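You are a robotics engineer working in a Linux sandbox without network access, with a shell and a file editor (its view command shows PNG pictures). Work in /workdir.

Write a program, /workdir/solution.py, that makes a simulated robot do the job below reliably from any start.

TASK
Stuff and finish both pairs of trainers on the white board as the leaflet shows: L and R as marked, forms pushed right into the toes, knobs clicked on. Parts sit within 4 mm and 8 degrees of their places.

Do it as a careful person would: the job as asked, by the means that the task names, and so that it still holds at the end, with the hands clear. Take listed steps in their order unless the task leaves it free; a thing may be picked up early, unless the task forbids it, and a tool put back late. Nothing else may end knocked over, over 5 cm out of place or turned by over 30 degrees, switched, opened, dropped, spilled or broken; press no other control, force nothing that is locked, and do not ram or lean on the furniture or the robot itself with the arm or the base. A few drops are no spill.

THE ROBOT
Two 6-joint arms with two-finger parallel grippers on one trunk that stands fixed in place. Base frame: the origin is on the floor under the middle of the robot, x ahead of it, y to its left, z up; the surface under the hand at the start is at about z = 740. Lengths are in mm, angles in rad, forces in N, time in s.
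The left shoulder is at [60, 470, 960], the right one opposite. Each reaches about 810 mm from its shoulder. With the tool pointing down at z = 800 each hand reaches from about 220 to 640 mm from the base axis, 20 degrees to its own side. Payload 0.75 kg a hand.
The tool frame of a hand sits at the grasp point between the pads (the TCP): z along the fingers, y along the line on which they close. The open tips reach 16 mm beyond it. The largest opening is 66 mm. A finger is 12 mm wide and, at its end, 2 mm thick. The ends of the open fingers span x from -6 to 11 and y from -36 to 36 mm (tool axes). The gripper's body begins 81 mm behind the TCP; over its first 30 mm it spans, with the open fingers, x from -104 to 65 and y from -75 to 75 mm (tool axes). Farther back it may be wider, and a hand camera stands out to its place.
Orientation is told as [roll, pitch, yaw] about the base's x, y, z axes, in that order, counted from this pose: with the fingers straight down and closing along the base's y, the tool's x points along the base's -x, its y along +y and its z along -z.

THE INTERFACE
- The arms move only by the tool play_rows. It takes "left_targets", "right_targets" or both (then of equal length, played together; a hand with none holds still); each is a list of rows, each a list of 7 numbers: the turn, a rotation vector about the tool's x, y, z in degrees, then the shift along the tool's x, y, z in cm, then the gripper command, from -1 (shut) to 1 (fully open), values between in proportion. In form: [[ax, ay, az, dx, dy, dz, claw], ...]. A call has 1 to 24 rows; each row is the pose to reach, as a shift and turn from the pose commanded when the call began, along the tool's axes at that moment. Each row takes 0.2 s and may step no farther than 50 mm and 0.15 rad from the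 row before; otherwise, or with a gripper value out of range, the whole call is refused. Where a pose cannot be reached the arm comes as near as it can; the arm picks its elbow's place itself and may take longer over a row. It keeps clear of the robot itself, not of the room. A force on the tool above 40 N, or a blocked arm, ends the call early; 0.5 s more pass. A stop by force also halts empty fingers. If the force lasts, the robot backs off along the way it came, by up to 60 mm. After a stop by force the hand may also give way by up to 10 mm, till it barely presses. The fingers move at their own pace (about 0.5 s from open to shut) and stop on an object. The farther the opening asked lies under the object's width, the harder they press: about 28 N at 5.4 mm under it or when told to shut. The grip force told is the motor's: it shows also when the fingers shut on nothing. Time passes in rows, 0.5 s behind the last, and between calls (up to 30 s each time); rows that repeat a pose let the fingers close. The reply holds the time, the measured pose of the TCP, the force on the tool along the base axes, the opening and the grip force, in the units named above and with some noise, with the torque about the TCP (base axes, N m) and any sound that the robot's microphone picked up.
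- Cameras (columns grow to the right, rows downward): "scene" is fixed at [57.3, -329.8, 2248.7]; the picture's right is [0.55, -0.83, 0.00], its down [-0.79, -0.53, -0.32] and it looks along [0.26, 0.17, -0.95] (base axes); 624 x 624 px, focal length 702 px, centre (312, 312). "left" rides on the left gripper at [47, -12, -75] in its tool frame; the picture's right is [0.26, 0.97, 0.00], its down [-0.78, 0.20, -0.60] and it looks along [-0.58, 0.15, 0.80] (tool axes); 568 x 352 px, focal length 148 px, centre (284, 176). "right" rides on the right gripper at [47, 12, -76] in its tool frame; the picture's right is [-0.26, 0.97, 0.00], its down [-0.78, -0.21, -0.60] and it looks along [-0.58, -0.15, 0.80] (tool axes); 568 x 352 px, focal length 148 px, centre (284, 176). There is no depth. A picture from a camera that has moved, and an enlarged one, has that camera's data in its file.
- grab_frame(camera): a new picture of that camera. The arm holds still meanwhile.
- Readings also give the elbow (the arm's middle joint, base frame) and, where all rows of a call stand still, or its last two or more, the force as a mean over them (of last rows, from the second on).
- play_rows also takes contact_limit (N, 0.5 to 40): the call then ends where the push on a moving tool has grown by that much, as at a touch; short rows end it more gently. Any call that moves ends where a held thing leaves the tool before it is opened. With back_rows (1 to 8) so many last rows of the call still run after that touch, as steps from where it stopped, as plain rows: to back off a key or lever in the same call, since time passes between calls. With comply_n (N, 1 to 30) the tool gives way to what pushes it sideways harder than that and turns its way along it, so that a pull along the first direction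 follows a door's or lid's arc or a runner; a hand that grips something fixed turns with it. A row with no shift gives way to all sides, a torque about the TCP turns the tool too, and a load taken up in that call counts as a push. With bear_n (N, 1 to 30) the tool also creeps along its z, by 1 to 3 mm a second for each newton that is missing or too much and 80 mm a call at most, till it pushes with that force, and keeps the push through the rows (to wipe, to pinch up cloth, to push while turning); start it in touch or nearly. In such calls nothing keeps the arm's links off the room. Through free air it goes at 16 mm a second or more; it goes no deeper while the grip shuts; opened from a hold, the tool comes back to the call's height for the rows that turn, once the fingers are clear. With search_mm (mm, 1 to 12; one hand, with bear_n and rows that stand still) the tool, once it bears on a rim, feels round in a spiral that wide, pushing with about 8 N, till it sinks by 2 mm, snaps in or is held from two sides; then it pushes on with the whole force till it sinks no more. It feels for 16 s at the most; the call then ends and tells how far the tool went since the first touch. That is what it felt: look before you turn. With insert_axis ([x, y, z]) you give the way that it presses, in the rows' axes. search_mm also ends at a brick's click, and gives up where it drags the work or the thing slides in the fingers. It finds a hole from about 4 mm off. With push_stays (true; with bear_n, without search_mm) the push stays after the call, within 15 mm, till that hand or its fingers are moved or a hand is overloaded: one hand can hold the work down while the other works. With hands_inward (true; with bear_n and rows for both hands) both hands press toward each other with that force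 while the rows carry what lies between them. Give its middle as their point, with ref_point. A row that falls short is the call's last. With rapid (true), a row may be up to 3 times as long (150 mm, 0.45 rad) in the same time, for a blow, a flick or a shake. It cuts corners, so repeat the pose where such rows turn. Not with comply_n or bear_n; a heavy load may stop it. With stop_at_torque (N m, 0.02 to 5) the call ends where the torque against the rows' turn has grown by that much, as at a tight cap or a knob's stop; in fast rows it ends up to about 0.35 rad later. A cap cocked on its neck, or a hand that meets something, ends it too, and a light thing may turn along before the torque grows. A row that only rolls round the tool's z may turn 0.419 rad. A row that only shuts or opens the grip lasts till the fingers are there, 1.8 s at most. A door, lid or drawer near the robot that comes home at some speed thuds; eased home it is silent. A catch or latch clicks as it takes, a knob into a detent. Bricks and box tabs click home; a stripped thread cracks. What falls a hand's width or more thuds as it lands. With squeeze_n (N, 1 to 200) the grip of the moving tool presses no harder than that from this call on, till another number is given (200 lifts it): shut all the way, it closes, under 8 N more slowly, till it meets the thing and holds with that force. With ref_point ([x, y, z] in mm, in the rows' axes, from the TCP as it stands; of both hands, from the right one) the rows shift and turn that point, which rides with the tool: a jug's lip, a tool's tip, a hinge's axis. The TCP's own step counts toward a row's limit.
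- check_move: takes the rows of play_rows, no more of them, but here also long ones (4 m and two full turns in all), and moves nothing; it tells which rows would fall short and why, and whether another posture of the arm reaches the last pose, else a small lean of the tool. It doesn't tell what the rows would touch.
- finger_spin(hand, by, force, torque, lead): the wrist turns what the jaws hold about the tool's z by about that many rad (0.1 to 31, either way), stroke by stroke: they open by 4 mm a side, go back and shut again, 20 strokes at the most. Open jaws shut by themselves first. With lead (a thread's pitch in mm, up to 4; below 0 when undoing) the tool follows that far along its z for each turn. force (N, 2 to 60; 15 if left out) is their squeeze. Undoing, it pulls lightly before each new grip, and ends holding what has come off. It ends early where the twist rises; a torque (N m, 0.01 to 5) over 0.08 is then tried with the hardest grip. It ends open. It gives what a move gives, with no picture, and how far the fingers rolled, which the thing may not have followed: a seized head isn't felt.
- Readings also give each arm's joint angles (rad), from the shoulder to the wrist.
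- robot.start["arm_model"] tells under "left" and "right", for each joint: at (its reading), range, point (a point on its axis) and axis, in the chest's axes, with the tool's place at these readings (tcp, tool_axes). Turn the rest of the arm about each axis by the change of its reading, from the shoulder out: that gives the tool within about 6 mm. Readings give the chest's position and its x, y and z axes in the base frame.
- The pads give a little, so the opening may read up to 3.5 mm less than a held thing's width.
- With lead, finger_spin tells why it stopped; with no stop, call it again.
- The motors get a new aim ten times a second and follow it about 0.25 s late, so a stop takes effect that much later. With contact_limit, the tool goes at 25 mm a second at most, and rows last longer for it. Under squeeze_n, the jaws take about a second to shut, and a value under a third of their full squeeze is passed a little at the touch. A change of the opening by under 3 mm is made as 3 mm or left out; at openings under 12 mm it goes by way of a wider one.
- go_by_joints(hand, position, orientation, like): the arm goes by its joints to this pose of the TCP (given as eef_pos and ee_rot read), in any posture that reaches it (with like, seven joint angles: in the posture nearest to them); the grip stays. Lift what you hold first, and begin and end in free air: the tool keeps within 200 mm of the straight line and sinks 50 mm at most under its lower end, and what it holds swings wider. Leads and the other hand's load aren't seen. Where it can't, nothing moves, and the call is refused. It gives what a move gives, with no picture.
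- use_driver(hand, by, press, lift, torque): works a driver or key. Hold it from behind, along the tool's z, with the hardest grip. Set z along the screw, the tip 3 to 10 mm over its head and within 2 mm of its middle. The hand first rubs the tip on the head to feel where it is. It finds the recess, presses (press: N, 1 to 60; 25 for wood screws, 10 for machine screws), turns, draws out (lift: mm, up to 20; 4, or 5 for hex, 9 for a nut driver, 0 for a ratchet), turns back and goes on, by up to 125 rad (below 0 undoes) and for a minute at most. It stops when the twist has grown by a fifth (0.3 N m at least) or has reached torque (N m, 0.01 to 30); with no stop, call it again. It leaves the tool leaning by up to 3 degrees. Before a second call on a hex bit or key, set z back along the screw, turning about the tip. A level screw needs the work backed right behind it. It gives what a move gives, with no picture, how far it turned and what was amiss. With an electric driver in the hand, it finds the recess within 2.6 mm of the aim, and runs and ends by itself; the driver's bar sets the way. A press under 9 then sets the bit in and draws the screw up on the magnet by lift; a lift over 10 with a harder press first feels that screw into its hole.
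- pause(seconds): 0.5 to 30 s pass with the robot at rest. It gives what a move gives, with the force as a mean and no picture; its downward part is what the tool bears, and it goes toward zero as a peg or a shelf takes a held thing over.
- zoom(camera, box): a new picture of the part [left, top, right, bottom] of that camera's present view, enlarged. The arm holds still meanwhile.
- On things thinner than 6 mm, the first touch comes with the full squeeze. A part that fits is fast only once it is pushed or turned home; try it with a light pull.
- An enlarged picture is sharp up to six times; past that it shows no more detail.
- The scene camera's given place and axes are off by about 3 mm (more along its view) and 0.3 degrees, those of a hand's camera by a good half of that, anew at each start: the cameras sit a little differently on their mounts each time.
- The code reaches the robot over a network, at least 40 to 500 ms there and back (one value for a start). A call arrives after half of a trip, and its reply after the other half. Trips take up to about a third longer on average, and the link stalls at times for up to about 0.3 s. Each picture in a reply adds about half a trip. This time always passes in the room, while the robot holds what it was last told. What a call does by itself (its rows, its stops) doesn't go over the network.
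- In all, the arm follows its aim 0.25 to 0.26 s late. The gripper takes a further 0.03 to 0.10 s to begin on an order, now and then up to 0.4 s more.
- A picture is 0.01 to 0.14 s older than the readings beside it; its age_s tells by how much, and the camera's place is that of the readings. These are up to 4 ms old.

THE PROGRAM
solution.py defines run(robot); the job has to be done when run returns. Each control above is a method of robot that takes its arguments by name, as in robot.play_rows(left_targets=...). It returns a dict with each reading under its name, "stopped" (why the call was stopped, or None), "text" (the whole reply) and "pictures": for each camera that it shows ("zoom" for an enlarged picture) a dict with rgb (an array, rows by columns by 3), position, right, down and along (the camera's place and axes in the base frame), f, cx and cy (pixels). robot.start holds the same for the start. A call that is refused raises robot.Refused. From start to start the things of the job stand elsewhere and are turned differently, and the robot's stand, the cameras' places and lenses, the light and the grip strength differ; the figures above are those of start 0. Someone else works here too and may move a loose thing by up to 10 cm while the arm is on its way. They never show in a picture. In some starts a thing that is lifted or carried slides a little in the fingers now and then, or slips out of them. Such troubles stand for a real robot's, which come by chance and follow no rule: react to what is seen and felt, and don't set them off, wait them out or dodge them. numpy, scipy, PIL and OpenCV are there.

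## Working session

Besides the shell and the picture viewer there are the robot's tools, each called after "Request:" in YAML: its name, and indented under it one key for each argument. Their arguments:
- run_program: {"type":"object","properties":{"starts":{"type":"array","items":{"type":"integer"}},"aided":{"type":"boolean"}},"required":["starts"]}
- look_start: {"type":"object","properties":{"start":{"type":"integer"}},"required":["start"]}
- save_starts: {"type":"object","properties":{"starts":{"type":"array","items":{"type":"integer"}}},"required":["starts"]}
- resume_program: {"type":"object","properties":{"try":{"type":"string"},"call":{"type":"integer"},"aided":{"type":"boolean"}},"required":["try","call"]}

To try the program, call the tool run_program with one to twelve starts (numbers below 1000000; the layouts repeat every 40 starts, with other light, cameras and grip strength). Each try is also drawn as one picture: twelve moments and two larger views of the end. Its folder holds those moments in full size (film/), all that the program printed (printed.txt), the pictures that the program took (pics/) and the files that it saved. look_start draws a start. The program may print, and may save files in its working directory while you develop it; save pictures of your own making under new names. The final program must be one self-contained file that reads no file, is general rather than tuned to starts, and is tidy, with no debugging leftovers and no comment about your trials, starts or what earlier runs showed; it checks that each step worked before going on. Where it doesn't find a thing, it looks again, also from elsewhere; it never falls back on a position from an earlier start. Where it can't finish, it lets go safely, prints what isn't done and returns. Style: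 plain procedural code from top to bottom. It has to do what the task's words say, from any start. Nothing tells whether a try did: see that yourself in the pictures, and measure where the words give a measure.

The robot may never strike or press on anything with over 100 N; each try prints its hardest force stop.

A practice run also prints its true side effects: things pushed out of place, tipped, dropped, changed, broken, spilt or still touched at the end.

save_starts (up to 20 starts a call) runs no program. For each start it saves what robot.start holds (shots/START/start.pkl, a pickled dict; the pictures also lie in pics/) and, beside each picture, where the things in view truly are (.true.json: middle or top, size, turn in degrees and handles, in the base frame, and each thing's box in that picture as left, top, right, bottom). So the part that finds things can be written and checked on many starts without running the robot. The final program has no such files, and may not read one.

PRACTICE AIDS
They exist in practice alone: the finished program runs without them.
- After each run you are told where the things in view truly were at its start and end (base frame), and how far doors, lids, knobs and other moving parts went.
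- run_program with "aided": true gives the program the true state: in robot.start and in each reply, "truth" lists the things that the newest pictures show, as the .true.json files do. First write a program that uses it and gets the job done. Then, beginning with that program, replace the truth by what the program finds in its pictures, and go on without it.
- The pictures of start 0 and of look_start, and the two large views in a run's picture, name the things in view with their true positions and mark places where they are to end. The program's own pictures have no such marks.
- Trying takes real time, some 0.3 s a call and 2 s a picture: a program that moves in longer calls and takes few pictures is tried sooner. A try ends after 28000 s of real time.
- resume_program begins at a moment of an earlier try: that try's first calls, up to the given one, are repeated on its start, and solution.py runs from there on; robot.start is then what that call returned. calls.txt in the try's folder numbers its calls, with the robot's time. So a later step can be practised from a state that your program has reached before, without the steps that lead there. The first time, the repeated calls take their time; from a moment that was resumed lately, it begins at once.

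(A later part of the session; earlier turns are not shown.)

```bash
cd /workdir; cp -r src bak/src_9; wc -l src/*
```

```text
  162 src/1_math.py
  172 src/2_arm.py
  306 src/3_vision.py
  385 src/4_things.py
  107 src/5_room.py
  300 src/6_plan.py
  262 src/7_go.py
  387 src/8_job.py
 2081 total
```

```bash
cd /workdir; cat src/8_job.py
```

```text
# ---------------------------------------------------------------- the steps
# Each of them does one round of work and tells whether the step is done.

PAIRS = (("black", "L"), ("black", "R"), ("orange", "L"), ("orange", "R"))


def the(kind, *which):
    if not known(kind, *which):
        raise Trouble("the %s is not to be seen" % " ".join([*which, kind]))
    return known(kind, *which)[0]


def shoe_of(bay):
    return the("shoe", *PAIRS[bay])


def is_near(T, goal, distance, angle):
    return norm((T - goal)[:2, 3]) < distance and abs(wrap(heading(T) - heading(goal))) < angle


def in_the_way(thing, T):
    """The loose things that take up room which the thing needs at pose T."""
    needed = set(zip(*cells_of(apply(T, SOLID[thing.kind]))))
    return [other for other in S.things if other is not thing and not other.placed and other.kind != "card"
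            and len(needed.intersection(zip(*cells_of(solid_of(other))))) > 8]


def steady(bay):
    """Whether the shoe still stands firm where it is worked on. If not, it is brought back there."""
    shoe = shoe_of(bay)
    if is_near(shoe.pose, S.stands[bay], 16, 10 * DEG) and shoe.pose[2, 2] > np.cos(3 * DEG):
        return True
    shift_to(shoe, [from_over(S.stands[bay])])
    return False


def seat_shoe(bay):
    """Bring a shoe to its bay, look at it there and set it right."""
    shoe, goal = shoe_of(bay), bay_pose(bay)
    S.stands[bay] = goal
    for other in in_the_way(shoe, goal):
        spots = resting_places(other, room_without(other), other.pose)
        shift_to(other, [spot for spot in spots if spot.path[-1][2, 3] == TABLE])
        return False
    leg = plan(shoe, [from_over(goal)])
    if leg is None:
        raise Trouble("no way is free for the %s" % name_of(shoe))
    go_over(leg)
    shoe.placed = is_near(shoe.pose, goal, 2.0, 2.5 * DEG) and sits_level(shoe.pose)
    if shoe.placed:
        return True
    if is_near(shoe.pose, goal, 10, 6 * DEG):
        take(leg, 12)
        set_down(leg, goal)
    else:
        fetch(leg)
        set_down(leg, leg.path[-1])
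    return False


def pass_ahead():
    """Move the orange left shoe to its own side now, if the black pair would bar its way."""
    shoe, second, goal = shoe_of(2), shoe_of(1), bay_pose(2)
    now, second.pose = second.pose, bay_pose(1)
    later = plan(shoe, [from_over(goal)])
    second.pose, y = now, (inv(S.board) @ shoe.pose)[1, 3]
    if y < -230 or y > 230 and later is not None and later.cost < 6:
        return True
    spots = [spot for spot in resting_places(shoe, room_without(shoe), goal)
             if is_near(spot.path[-1], S.board @ shift(y=-350), 130, 35 * DEG)]
    return not spots or plan(shoe, spots) is None or shift_to(shoe, spots)


def leg_for(kind, places, bay):
    """The next leg for a form or knob for a bay, shared out so that the later bays are served well too."""
    the(kind)
    shoes = [shoe_of(i) for i in range(bay, 4)]
    legs = [[plan(thing, places(shoe), shoe) for thing in known(kind)] for shoe in shoes]
    costs = np.array([[40 if leg is None else leg.cost for leg in row] for row in legs], float)
    costs[0] = 1.2 * costs[0] - 1000
    return legs[0][linear_sum_assignment(costs)[1][0]]


def aim_anew(leg, shoe):
    """Look past the held thing at the shoe that it goes into, and correct its path."""
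    path = inv(shoe.pose) @ leg.path
    if not sight(leg.hand, shoe, 4):
        reach(leg.hand, shoe.pose @ shift(-80, 0, 25) @ path[0] @ leg.grip)
        confirm(leg.hand, shoe)
        reach(leg.hand, shoe.pose @ path[0] @ leg.grip)
    leg.path = shoe.pose @ path


def bring_near(bay):
    """Stand the shoe beside the board if it cannot be stuffed well in its bay."""
    shoe, _ = shoe_of(bay), the("form")
    cost = stuffing_cost(shoe, shoe.pose) - 2 * REGRIP if shoe.placed else np.inf
    spots = [spot for spot in work_places(shoe) if spot.cost < cost] if cost > 0 else []
    if np.isfinite(cost) and (not spots or plan(shoe, spots) is None):
        return True
    shoe.placed = False
    arrived, S.stands[bay] = shift_to(shoe, spots), shoe.pose
    return arrived and sits_level(shoe.pose) and any(is_near(shoe.pose, spot.path[-1], 8, 8 * DEG) for spot in spots)


def put_form(bay):
    """Slip a form into the shoe, round end first."""
    if bay in S.stuffed or not steady(bay):
        return bay in S.stuffed
    shoe, leg = shoe_of(bay), leg_for("form", form_places, bay)
    if not advance(leg):
        return False
    aim_anew(leg, shoe)
    path = leg.path @ leg.grip
    settle(leg.hand, path[0])
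    press(leg.hand, *path[1:], step=5)
    if apart(where(leg.hand), path[-1]) > 8 or S.arm[leg.hand].width < 40:
        press(leg.hand, *path[-2::-1], step=6)
        raise Trouble("the form does not go into the %s" % name_of(shoe))
    forget(leg.thing)
    S.stuffed.add(bay)
    let_go(leg, leg.path[-1], leg.path[0])
    return True


def fingers_into(shoe, choices):
    """Bring shut fingers over the collar; gives the hand and its path in the shoe."""
    cost, hand, path = plan_fingers(shoe, choices)
    if not np.isfinite(cost):
        raise Trouble("no hand gets into the %s" % name_of(shoe))
    reach(hand, shoe.pose @ path[0], 0)
    confirm(hand, shoe)
    return hand, path


def fingertip(shoe, T):
    return (inv(shoe.pose) @ T @ TIP)[:3, 3]


def steer(hand, shoe, path):
    """Follow poses in a shoe one by one, working off what the fingers drift aside. Gives the poses reached."""
    aside, reached = 0.0, []
    for T in path:
        press(hand, shoe.pose @ shift(y=aside) @ T, step=3)
        reached.append(where(hand))
        aside = np.clip(aside + 0.7 * ((T @ TIP)[1, 3] - fingertip(shoe, reached[-1])[1]), -2.5, 2.5)
    return reached


def look_into(shoe):
    """The form's pose in the shoe as it is seen from behind, or None."""
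    for aside in (0, 12 * DEG):
        turn, lean = grid((0, -12, 12), (15, 28)).T * DEG
        hand = go_to_look(shoe.pose @ pose(rz(turn)) @ tool((-60, 0, 120), 0.0, lean), 3 * abs(abs(turn) - aside))
        if hand is not None and sight(hand, shoe):
            form = form_in(look(hand, box_corners(shoe.pose, (-25, -22, 15), (0, 22, 50))), shoe)
            if form is not None:
                return form
    return None


def check_form(bay):
    """Look for a form that the fingers do not feel. If it is not in the shoe, another one has to go in."""
    if look_into(shoe_of(bay)) is None:
        S.stuffed.discard(bay)
        raise Trouble("no form is in the %s" % name_of(shoe_of(bay)))
    S.felt.add(bay)
    return False


def drag_form(bay):
    """Stroke the form forward until the fingers drop in behind it, and push it under the tongue."""
    if not (put_form(bay) and steady(bay)):
        return False
    shoe = shoe_of(bay)
    hand, (outside, over, down, ahead, up, *push) = fingers_into(shoe, STROKES)
    aside = -4 * np.sin(2 * (bearing(hand, shoe.pose[:3, 3]) - heading(shoe.pose)))
    for _ in range(16):
        glide(hand, shoe.pose @ over, step=9)
        press(hand, shoe.pose @ down, step=4)
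        start = fingertip(shoe, where(hand))
        if start[2] < 47 and bay not in S.felt:
            glide(hand, shoe.pose @ outside)
            return check_form(bay)
        S.felt.add(bay)
        if start[2] < 47:
            steer(hand, shoe, push)
            glide(hand, shoe.pose @ up, shoe.pose @ outside, step=8)
            return True
        press(hand, shoe.pose @ shift(y=aside) @ ahead, step=16)
        aside -= np.clip(0.7 * ((fingertip(shoe, where(hand)) - start)[1] - OUTWARD[shoe.side]), -2, 2)
        glide(hand, shoe.pose @ up, step=8)
        sight(hand, shoe)
    glide(hand, shoe.pose @ outside)
    raise Trouble("the form does not move in the %s" % name_of(shoe))


def push_form(bay):
    """Push the form into the toe and look at it. The first push stops short, and the next is aimed by what is seen."""
    if not steady(bay):
        return False
    shoe = shoe_of(bay)
    meet, depth, drift = S.pushes.get(bay, FIRST_PUSH)
    hand, path = fingers_into(shoe, [push_steps(meet, depth, drift)])
    press(hand, *shoe.pose @ path[1:3], step=6)
    if fingertip(shoe, where(hand))[2] > 47:
        glide(hand, shoe.pose @ path[0])
        drag_form(bay)
        return False
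    press(hand, shoe.pose @ path[3], step=4)
    sight(hand, shoe)
    press(hand, *shoe.pose @ path[4:6], step=3)
    reached = steer(hand, shoe, path[6:13]) if fingertip(shoe, where(hand))[2] < 33 else [where(hand)]
    press(hand, *shoe.pose @ path[13:], step=6)
    glide(hand, shoe.pose @ path[0], step=9)
    confirm(hand, shoe)
    deepest = max(fingertip(shoe, T)[0] for T in reached)
    felt, form = FORM_AHEAD + FORM_GAIN * deepest, look_into(shoe)
    short = FORM_HOME - (felt if form is None else min(form[0, 3], felt + 6))
    drift = 2 if form is None else np.clip(OUTWARD[shoe.side] * (33 * heading(form) - 1.9 * form[1, 3]), -4, 5)
    depth = np.clip(deepest + short / FORM_GAIN + 0.7, depth + 0.7, min(depth + 4.5, -4))
    S.pushes[bay] = np.clip(deepest - 0.5, -18, depth - 2), depth, drift
    return short < 1.4


def click_knob(bay):
    """Set a knob on the shoe's post and press until it is heard to snap."""
    if bay in S.knobbed or not steady(bay):
        return bay in S.knobbed
    shoe, leg = shoe_of(bay), leg_for("knob", knob_places, bay)
    if not advance(leg):
        return False
    aim_anew(leg, shoe)
    end, S.snapped = leg.path[-1], False
    T = lower_into(leg, end, apply(shoe.pose, POST)[2] + 0.4)
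    for beyond in (22, 30, 38, 46):
        if not S.snapped:
            press(leg.hand, shift(z=-beyond) @ T, step=4)
    press(leg.hand, shift(z=1) @ where(leg.hand), step=12)
    if not S.snapped:
        glide(leg.hand, leg.path[0] @ leg.grip, step=6)
        raise Trouble("the knob does not click on the %s" % name_of(shoe))
    forget(leg.thing)
    S.knobbed.add(bay)
    shoe.knob = True
    let_go(leg, end, shift(z=HOVER) @ end)
    return True


def hang_ring(colour):
    """Lower a ring over its peg, let go and look at it."""
    ring, rest = the("ring", colour), S.board @ shift(*PEGS[colour], BOARD_TOP)
    ring.placed = apart(ring.pose, rest) < 6
    if not ring.placed:
        leg = plan(ring, ring_places(colour))
        if advance(leg):
            lower_into(leg, leg.path[-1], TABLE + PEG_TOP)
            let_go(leg, rest, leg.path[0])
            confirm(leg.hand, ring)
    return ring.placed


def ease_stand():
    """Shift the card's stand a little if the card cannot be taken well with a grip that also reaches the slot."""
    card = the("card")
    S.stand_was = card.pose if S.stand_was is None else S.stand_was
    cost = card_cost(card, card.pose)
    if cost < 7 or not in_stand(card):
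        return True
    spots = [from_over(T, card_cost(card, T)) for T in stand_poses(card, S.stand_was)]
    spots = [spot for spot in spots if spot.cost < cost - 2]
    return not spots or plan(card, spots, grips=stand_grips()) is None or shift_to(card, spots, stand_grips())


def put_card(card):
    """Lower the card into the slot. A tipped one is slid to the end wall, so that it drops in when let go."""
    places = card_places()
    leg = plan(card, places)
    if not advance(leg):
        return
    hand = leg.hand
    measure_grip(leg)
    paths = np.stack([spot.path for spot in places], 1)
    costs = path_costs(hand, room_without(card), paths @ leg.grip, leg.grips.parting) + [spot.cost for spot in places]
    if not np.isfinite(costs.min()):
        raise Trouble("the card does not reach the slot as it is held")
    over, end = paths[:, costs.argmin()]
    glide(hand, over @ leg.grip)
    lower_into(leg, end, TABLE + SLOT_TOP)
    swing = np.clip(0.1 * end[1, 2], -0.006, 0.006)
    press(hand, nudge(np.r_[0, 0, swing, 0, 0, 0], shoulder(hand)) @ where(hand), step=2)
    let_go(leg, where(hand) @ inv(leg.grip), over)


def nudge_card(card):
    """Push the card upright with shut fingers."""
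    cost, hand, (over, behind, pushed) = plan_nudge(card)
    if not np.isfinite(cost):
        raise Trouble("no hand gets behind the card")
    reach(hand, over, 0)
    glide(hand, behind)
    press(hand, pushed, step=2)
    glide(hand, behind, over, step=6)


def slot_card():
    """Look at the card if it is at the slot, and put it in or help it down as needed."""
    card = the("card")
    if not in_stand(card):
        toward, lean, back = grid((-30, -15, 0, 15, 30), (35, 45, 55), (80, 110, 140)).T
        hand = go_to_look(slot_pose() @ tool((0, 0, 75), toward * DEG, lean * DEG) @ shift(z=-back), back / 60)
        if hand is None:
            raise Trouble("no hand gets a view of the slot")
        confirm(hand, card)
    in_slot = inv(slot_pose()) @ card.pose
    card.placed = not in_stand(card) and in_slot[2, 3] < 4 and in_slot[2, 2] > np.cos(7.5 * DEG)
    if not card.placed:
        (nudge_card if in_slot[0, 2] < -7 * DEG and not in_stand(card) else put_card)(card)
    return card.placed


def review(bay):
    """Check from above that a shoe has stayed in its place, and set it right if not."""
    shoe = shoe_of(bay)
    park(*SIDE)
    seen = locate(look("scene", solid_of(shoe)), shoe, 7)
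    return seen and is_near(shoe.pose, bay_pose(bay), 2.8, 4 * DEG) or seat_shoe(bay)


def get_ready():
    for hand in SIDE:
        jump(hand, park_angles(hand))
    if not find_board():
        raise Trouble("the board is not to be seen")
    S.room = bare_room()
    for hand in SIDE:
        calibrate(hand)
    survey()
    return True


def list_steps():
    """The job in the leaflet's order: what is to be done, the step and its arguments."""
    names = ["the %s %s trainer" % pair for pair in PAIRS]
    steps = [("finding the board and the parts", get_ready)]
    for bay, name in enumerate(names):
        steps += [("making way", pass_ahead)] * (bay == 1) + [(name + " in its bay", seat_shoe, bay)]
    for bay, name in enumerate(names):
        steps += [("a form in the toe of " + name, step, bay)
                  for step in (bring_near, put_form, drag_form, push_form, seat_shoe)]
    for bay, name in enumerate(names):
        steps += [("a knob on " + name, step, bay) for step in (click_knob, seat_shoe)]
    steps += [("the %s ring on its peg" % colour, hang_ring, colour) for colour in PEGS]
    steps += [("the card in its slot", step) for step in (ease_stand, slot_card)]
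    return steps + [("a last look at " + name, review, bay) for bay, name in enumerate(names)]


def persist(step, *arguments):
    """Repeat a step until it is done, starting afresh after trouble. Tells whether it got done."""
    troubles, muddled = 0, False
    for _ in range(14):
        try:
            if muddled:
                survey()
            muddled = False
            if step(*arguments):
                return True
        except (Trouble, S.robot.Refused) as trouble:
            print("Trouble:", trouble)
            troubles, muddled = troubles + 1, True
            if troubles > 4:
                break
    return False


def run(robot):
    start_arms(robot)
    start_cameras()
    S.things, S.missed_at, S.stand_was = [], None, None
    S.stuffed, S.felt, S.knobbed, S.stands, S.pushes = set(), set(), set(), {}, {}
    steps = list_steps()
    while steps and persist(*steps[0][1:]):
        steps.pop(0)
    persist(clear_hands)
    print("Not done: " + "; ".join(dict.fromkeys(step[0] for step in steps)) if steps else "All done.")
```

```bash
cd /workdir; cat src/7_go.py; cat src/5_room.py
```

```text
# ---------------------------------------------------------------- going about

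def park_angles(hand):
    return inverse(hand, tool([130, -720 * SIDE[hand], 1020], -1.3 * SIDE[hand]))


def travel(hand, end):
    """Go to a posture by a clear route. An empty hand keeps above all that might lie on the table."""
    arm, leg = S.arm[hand], S.arm[hand].leg
    if leg is None:
        path = route(hand, arm.q, end, room_without(floor=100), 66)
    else:
        path = route(hand, arm.q, end, room_without(leg.thing), leg.grips.widths[1],
                     apply(inv(leg.grip), SOLID[leg.thing.kind][::7]), leg.thing.kind == "shoe")
    if path is None:
        raise Trouble("the %s hand has no clear way" % hand)
    follow(hand, path)
    if arm.lost:
        jump(hand, end)


def park(*hands):
    for hand in hands:
        if abs(S.arm[hand].q - park_angles(hand)).max() > 0.1:
            travel(hand, park_angles(hand))


def reach(hand, T, opening=None):
    """Bring a hand to a pose in free air, with the other one out of the way. The fingers widen only there."""
    arm = S.arm[hand]
    park(*SIDE.keys() - {hand})
    if opening is not None:
        arm.claw = min(arm.claw, opening / 33 - 1)
    travel(hand, joints_for(hand, T))
    if opening is not None and arm.claw < opening / 33 - 1:
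        set_claw(hand, opening)


def calibrate(hand):
    """Learn the arm's errors by looking at the empty board from several postures."""
    arm, middle = S.arm[hand], apply(S.board, [-30, -40 * SIDE[hand], TOP])
    way, room = bearing(hand, middle), room_without(floor=100)
    for aside, lean, roll in np.array([(0, 35, 0), (55, 35, -10), (0, 12, 70), (-55, 35, 10), (-35, 45, -50), (30, 45, 70),
                                       (0, 15, -30), (-30, 25, 0), (30, 25, 0), (0, 20, 30), (-70, 25, 0), (70, 25, 0)]) * DEG:
        T = tool(middle, way + aside, lean, roll) @ shift(z=-165 / np.cos(lean) ** 0.7)
        T = shift(*-max(norm(wrist(hand, T)) - 580, 0) * np.array([np.cos(way), np.sin(way), 0])) @ T
        if len(arm.sightings) < 7 and np.isfinite(strain(hand, T[None])) and hand_clearance(room, hand, T, 66) >= 15:
            reach(hand, T)
            view = look(hand, box_corners(S.board, (-130, -205, 0), (130, 205, 20)))
            sight_board(hand, view, (0.14, 0.07, 0.04, 0.03, 0)[min(len(arm.sightings), 4)])
    if len(arm.sightings) < 4:
        raise Trouble("the %s camera does not find the board" % hand)


# ---------------------------------------------------------------- keeping track of things

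def all_found():
    return not any(lacking(kind) for kind in ("shoe", "form", "knob", "ring", "card"))


def lose(thing):
    """Give up the known place of a thing."""
    forget(thing)
    S.missed_at = thing.pose[:3, 3]


def go_to_look(poses, costs=0.0):
    """Bring the open hand that gets there best to one of the poses. Gives that hand, or None."""
    room = room_without(floor=100)
    costs = costs + np.array([strain(hand, poses[None]) + crowding(hand_clearance(room, hand, poses, 66) - 5) for hand in SIDE])
    if not np.isfinite(costs.min()):
        return None
    side, k = np.unravel_index(costs.argmin(), costs.shape)
    reach(list(SIDE)[side], poses[k], 66)
    return list(SIDE)[side]


def look_from_above(spot):
    """A view of the table around a spot, or None."""
    hand = go_to_look(flat(*spot[:2], np.arange(24) * np.pi / 12) @ tool((-130, 0, 230), 0.0, -10 * DEG))
    return hand and look(hand, box_corners(flat(*spot[:2]), (-120, -120, 0), (120, 120, 40)))


def survey():
    """Find what is lacking: in the scene camera's view, then from above where that view is hidden or it was missed."""
    clear_hands()
    view = look_over_table()
    for thing in [t for t in S.things if t.kind == "shoe" or not t.placed]:
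        fit = refine([view], thing, thing.pose)
        if fit.shown > 30 and fit.share < 0.35:
            lose(thing)
    find_loose(view)
    spots = apply(S.board, grid((-170, -30, 90), np.arange(-520, 521, 130), [0]))
    seen = [in_view(view, *pixels(view, spot + block((-60, -60, 5), (60, 60, 5), 15))).mean() for spot in spots]
    far = 0.003 * spots[:, 0] if S.missed_at is None else 0.01 * norm(spots - S.missed_at)
    for spot in spots[np.argsort(seen + far)]:
        view = None if all_found() else look_from_above(spot)
        if view is not None:
            find_loose(view)


def sight(hand, thing, radius=7):
    """Measure a thing anew with the hand's camera. Tells whether it was there."""
    region = box_corners(thing.pose, (-10, -25, 55), (85, 25, 75)) if thing.kind == "shoe" else solid_of(thing)
    view = look(hand, np.vstack([region + 15, region - 15]))
    leg = S.arm[hand].leg
    if leg is not None:
        hide(view, apply(where(hand) @ inv(leg.grip), SOLID[leg.thing.kind] * 1.05))
    return locate(view, thing, radius) or locate(view, thing, 18)


def confirm(hand, thing):
    if not sight(hand, thing):
        lose(thing)
        raise Trouble("the %s is not where it was" % name_of(thing))


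# ---------------------------------------------------------------- picking up and setting down

def go_over(leg):
    """Hover over the thing and check where it is."""
    reach(leg.hand, shift(z=HOVER) @ leg.thing.pose @ leg.grip, leg.grips.opening)
    confirm(leg.hand, leg.thing)


def holds(leg):
    return leg.grips.widths[0] < S.arm[leg.hand].width < leg.grips.widths[1]


def check_hold(leg):
    if not holds(leg):
        raise Trouble("the %s is not held well" % name_of(leg.thing))


def measure_grip(leg):
    """Correct the grip by how the held thing shows in the hand's camera."""
    hand, thing = leg.hand, leg.thing
    T = where(hand) @ inv(leg.grip)
    view = look(hand, apply(T, np.vstack([SOLID[thing.kind] + 12, SOLID[thing.kind] - 12])))
    fit = align([view], lambda view, T: edges_of(thing, view, T), T, [0.06] * 3 + [3] * 3, (16, 11, 8, 5, 4, 3), view.hand[:3, 3])
    if fits(fit):
        leg.origin, leg.grip = leg.origin @ inv(T) @ fit.pose, inv(fit.pose) @ view.hand


def come_down(hand, T):
    glide(hand, shift(z=12) @ T)
    settle(hand, shift(z=12) @ T)
    glide(hand, T, step=5)


def take(leg, lift=HOVER):
    """Grip the thing that the hand hovers over and lift it."""
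    hand, thing, arm = leg.hand, leg.thing, S.arm[leg.hand]
    T = thing.pose @ leg.grip
    come_down(hand, T)
    settle(hand, T, 2.2, 3)
    miss = (inv(T) @ where(hand))[:3, 3]
    if norm(miss) > 5:
        raise Trouble("something keeps the hand from the %s" % name_of(thing))
    leg.grip, leg.origin, arm.leg = leg.grip @ shift(miss[0], 0, miss[2]), thing.pose, leg
    set_claw(hand, 0)
    if not holds(leg):
        let_go(leg, thing.pose, shift(z=HOVER) @ thing.pose)
        raise Trouble("the fingers miss the %s" % name_of(thing))
    arm.load = float(thing.kind == "shoe")
    glide(hand, shift(z=min(lift, 20)) @ T, step=6)
    glide(hand, shift(z=lift) @ T)
    check_hold(leg)


def fetch(leg):
    """Pick the thing up and carry it to the start of its path."""
    take(leg)
    reach(leg.hand, leg.path[0] @ leg.grip)
    check_hold(leg)


def let_go(leg, T, away):
    """Open the fingers on the thing at pose T and withdraw to where it would have the pose away."""
    hand, arm = leg.hand, S.arm[leg.hand]
    leg.thing.pose, arm.leg, arm.load = T, None, 0.0
    set_claw(hand, leg.grips.parting)
    for _ in range(4):
        if arm.width < leg.grips.parting - 3:
            # The fingers have spread against something and would take it along.
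            set_claw(hand, leg.grips.widths[0])
            glide(hand, shift(z=4) @ where(hand))
            set_claw(hand, leg.grips.parting)
    glide(hand, away @ leg.grip, step=9)


def set_down(leg, T):
    come_down(leg.hand, T @ leg.grip)
    S.arm[leg.hand].load = 0.0
    settle(leg.hand, T @ leg.grip, 1.0, 3)
    let_go(leg, T, shift(z=HOVER) @ T)


def advance(leg):
    """Do one leg. Tells whether the thing now hangs over its goal."""
    if leg is None:
        raise Trouble("no grip and no way are free")
    go_over(leg)
    fetch(leg)
    if not leg.last:
        set_down(leg, leg.path[-1])
    return leg.last


def shift_to(thing, places, grips=None):
    """Do one leg toward one of the places on the table. Tells whether the thing has been set down there."""
    leg = plan(thing, places, grips=grips) if places else None
    if advance(leg):
        set_down(leg, leg.path[-1])
        confirm(leg.hand, thing)
    return leg.last


def seek(leg, end, depth):
    """Lower the held thing by depth to its end pose, trying around where it snags. Gives the hand's pose there or None."""
    hand, angle = leg.hand, np.arange(19) * 2.4
    for aside in shift(*(1.5 * np.sqrt(np.arange(19)) * [np.cos(angle), np.sin(angle)])):
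        T = aside @ end @ leg.grip
        if holds(leg) and allowed(joints_for(hand, np.array([shift(z=depth) @ T, T])), 0.01).all():
            glide(hand, shift(z=depth) @ T, step=8)
            settle(hand, shift(z=depth) @ T, 1.0)
            press(hand, shift(z=-1.5) @ T, step=3)
            if holds(leg) and where(hand)[2, 3] < T[2, 3] + 3:
                return T
    return None


def lower_into(leg, end, rim):
    """Lower the held thing from just over a rim to its end pose. Gives the hand's pose there."""
    T = seek(leg, end, rim + 4 - apply(end, SOLID[leg.thing.kind])[:, 2].min())
    if T is None:
        raise Trouble("the %s does not go in" % name_of(leg.thing))
    return T


def put_back(leg):
    """Return the held thing to where it was taken."""
    over = shift(z=HOVER) @ leg.origin
    reach(leg.hand, over @ leg.grip)
    if leg.thing.kind == "card" and seek(leg, leg.origin, 19) is not None:
        let_go(leg, leg.origin, over)
    else:
        set_down(leg, leg.origin)


def clear_hands():
    """Leave nothing in the hands and take them out of the way."""
    for arm in S.arm.values():
        if arm.leg is not None and arm.width > 4:
            put_back(arm.leg)
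        elif arm.leg is not None:
            lose(arm.leg.thing)
            arm.leg, arm.load = None, 0.0
    park(*SIDE)
    return True


# ---------------------------------------------------------------- keeping clear
# The room is a map of heights. Widened by each radius, it tells how far a point is from everything.

CELL, MAP_CORNER, MAP_SHAPE = 2.5, np.array([-100.0, -900.0]), (440, 720)
RADII = np.array([0, 2.5, 5, 7.5, 10, 15, 20], np.float32)


def shell(low, high, step=10.0):
    points = block(low, high, step)
    return points[((points == low) | (points == high)).any(1)]


def hand_shape(hand, opening):
    """Points on the fingers, their rail, the two cameras and the wrist, in the tool frame."""
    fingers = [(x, side * (opening / 2 + y), 16 - s) for s in range(0, 90, 6) for side in (-1, 1)
               for x in np.linspace(max(-3 - 0.47 * s, -28), min(7 + 0.38 * s, 33), 2 + s // 12)
               for y in (0, min(2 + 0.45 * s, 32))]
    y = 12 * SIDE[hand]
    return np.vstack([fingers, shell((-25, -80, -99), (28, 80, -73)), shell((-112, -25, -138), (-55, 25, -95)),
                      shell((38, y - 12, -95), (65, y + 12, -70)), shell((-35, -35, -220), (22, 35, -99), 14)])


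def bare_room():
    """The heights of the table, the board, the leaflet, the benches beside and the robot's stand."""
    cells = MAP_CORNER + CELL * grid(*map(np.arange, MAP_SHAPE))
    x, y = (apply(inv(S.board), np.c_[cells, np.zeros(len(cells))])[:, :2]).T
    from_base = np.hypot(cells[:, 0] - 60, abs(cells[:, 1]) - 470)
    layers = [BOARD_TOP * ((abs(x) < 129) & (abs(y) < 203)), SLOT_TOP * ((abs(x - SLOT) < 8) & (abs(y) < 31)),
              PEG_TOP * (np.hypot(x - PEGS["black"][0], abs(y) - PEGS["black"][1]) < 5),
              np.clip(2.1 * (x - 135), 0, 290) * (abs(y) < 320), 100 * (abs(y) > 680), 600 * (x > 400),
              (PLATE[1] - TABLE) * (cells[:, 0] < PLATE[0]), 120 * (from_base < 110), 230 * (from_base < 70)]
    return TABLE + np.max(layers, axis=0).reshape(MAP_SHAPE).astype(np.float32)


def cells_of(points):
    i = np.clip(((points[..., :2] - MAP_CORNER) / CELL + 0.5).astype(int), 0, np.array(MAP_SHAPE) - 1)
    return i[..., 0], i[..., 1]


def room_without(*left_out, floor=0.0):
    """The widened height maps with all things but some, and nothing lower than floor over the table."""
    heights = np.maximum(S.room, np.float32(TABLE + floor))
    for thing in S.things:
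        if all(thing is not other for other in left_out):
            points = solid_of(thing)
            np.maximum.at(heights, cells_of(points), points[:, 2].astype(np.float32))
    discs = [cv2.getStructuringElement(cv2.MORPH_ELLIPSE, (int(2 * r / CELL) + 1,) * 2) for r in RADII]
    return np.stack([cv2.dilate(heights, disc) for disc in discs], -1)


def clearance(room, poses, points, lift=0.0):
    """How far the points stay from everything at each pose, up to the largest radius."""
    placed = apply_each(poses, points).astype(np.float32)
    over = (placed[..., 2] + np.float32(lift))[..., None] - room[cells_of(placed)]
    return np.minimum(over, RADII).max(-1).min(-1)


def hand_clearance(room, hand, poses, opening):
    """The hand's clearance; the fingertips may come right down to what they reach for."""
    points = hand_shape(hand, opening)
    return clearance(room, poses, points, np.clip(0.2 * (points[:, 2] + 24), 0, 8))


# ---------------------------------------------------------------- routes through free air

def raised_path(hand, start, end, rise, turn):
    """Up by rise, across and down. With a turn the hand keeps its tilt, else the wrist's joints turn evenly."""
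    u = np.linspace(-0.25, 1.25, 73)
    t, up = np.clip(u, 0, 1), np.clip(3 - 4 * abs(u - 0.5), 0, 1)
    even = start + t[:, None] * (end - start)
    poses = forward(hand, even)
    w = wrist(hand, poses)
    longest = max(norm(w).max(), 590)
    w[:, 2] += rise * up
    w *= np.minimum(1, longest / norm(w))[:, None]
    R = poses[:, :3, :3]
    if turn is not None:
        R = rz(turn * t) @ R[0]
        R = Rotation.from_rotvec(t[:, None] * rotvec(poses[-1] @ pose(R[-1].T))).as_matrix() @ R
    path = inverse(hand, pose(R, shoulder(hand) + w + HAND * R[..., 2]))
    return path if turn is not None else np.c_[path[:, :3], even[:, 3:]]


def route(hand, start, end, room, opening, cargo=None, level=False):
    """The lowest clear way between two postures as rows of joint angles, slower near things; or None."""
    turns = [None]
    if level:
        short = heading(forward(hand, end) @ inv(forward(hand, start)))
        turns = [short, short - 2 * np.pi * np.sign(short)]
    for rise in (0, 25, 55, 90, 130, 190):
        for turn in turns:
            path = raised_path(hand, start, end, rise, turn)
            if not allowed(path).all() and allowed(start) or abs(np.diff(path, axis=0)).max() > 0.45:
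                continue
            poses = true_tool(hand, path)
            gaps = hand_clearance(room, hand, poses, opening)
            if cargo is not None:
                gaps = np.minimum(gaps, clearance(room, poses, cargo))
            if gaps[12:-12].min() < 10 or gaps[:12].min() < min(gaps[0], 10) - 3 or gaps[-12:].min() < min(gaps[-1], 10) - 3:
                continue
            pace = np.max([apart(poses[1:], poses[:-1]) / np.clip(2.2 * gaps[1:], 16, 44),
                           norm(rotvec(inv(poses[:-1]) @ poses[1:])) / 0.13, abs(np.diff(path, axis=0)).max(1) / 0.25], 0)
            along = np.r_[0, np.cumsum(pace + 1e-6)]
            return resample(path, along, np.linspace(0, along[-1], int(along[-1]) + 2)[1:])
    return None
```

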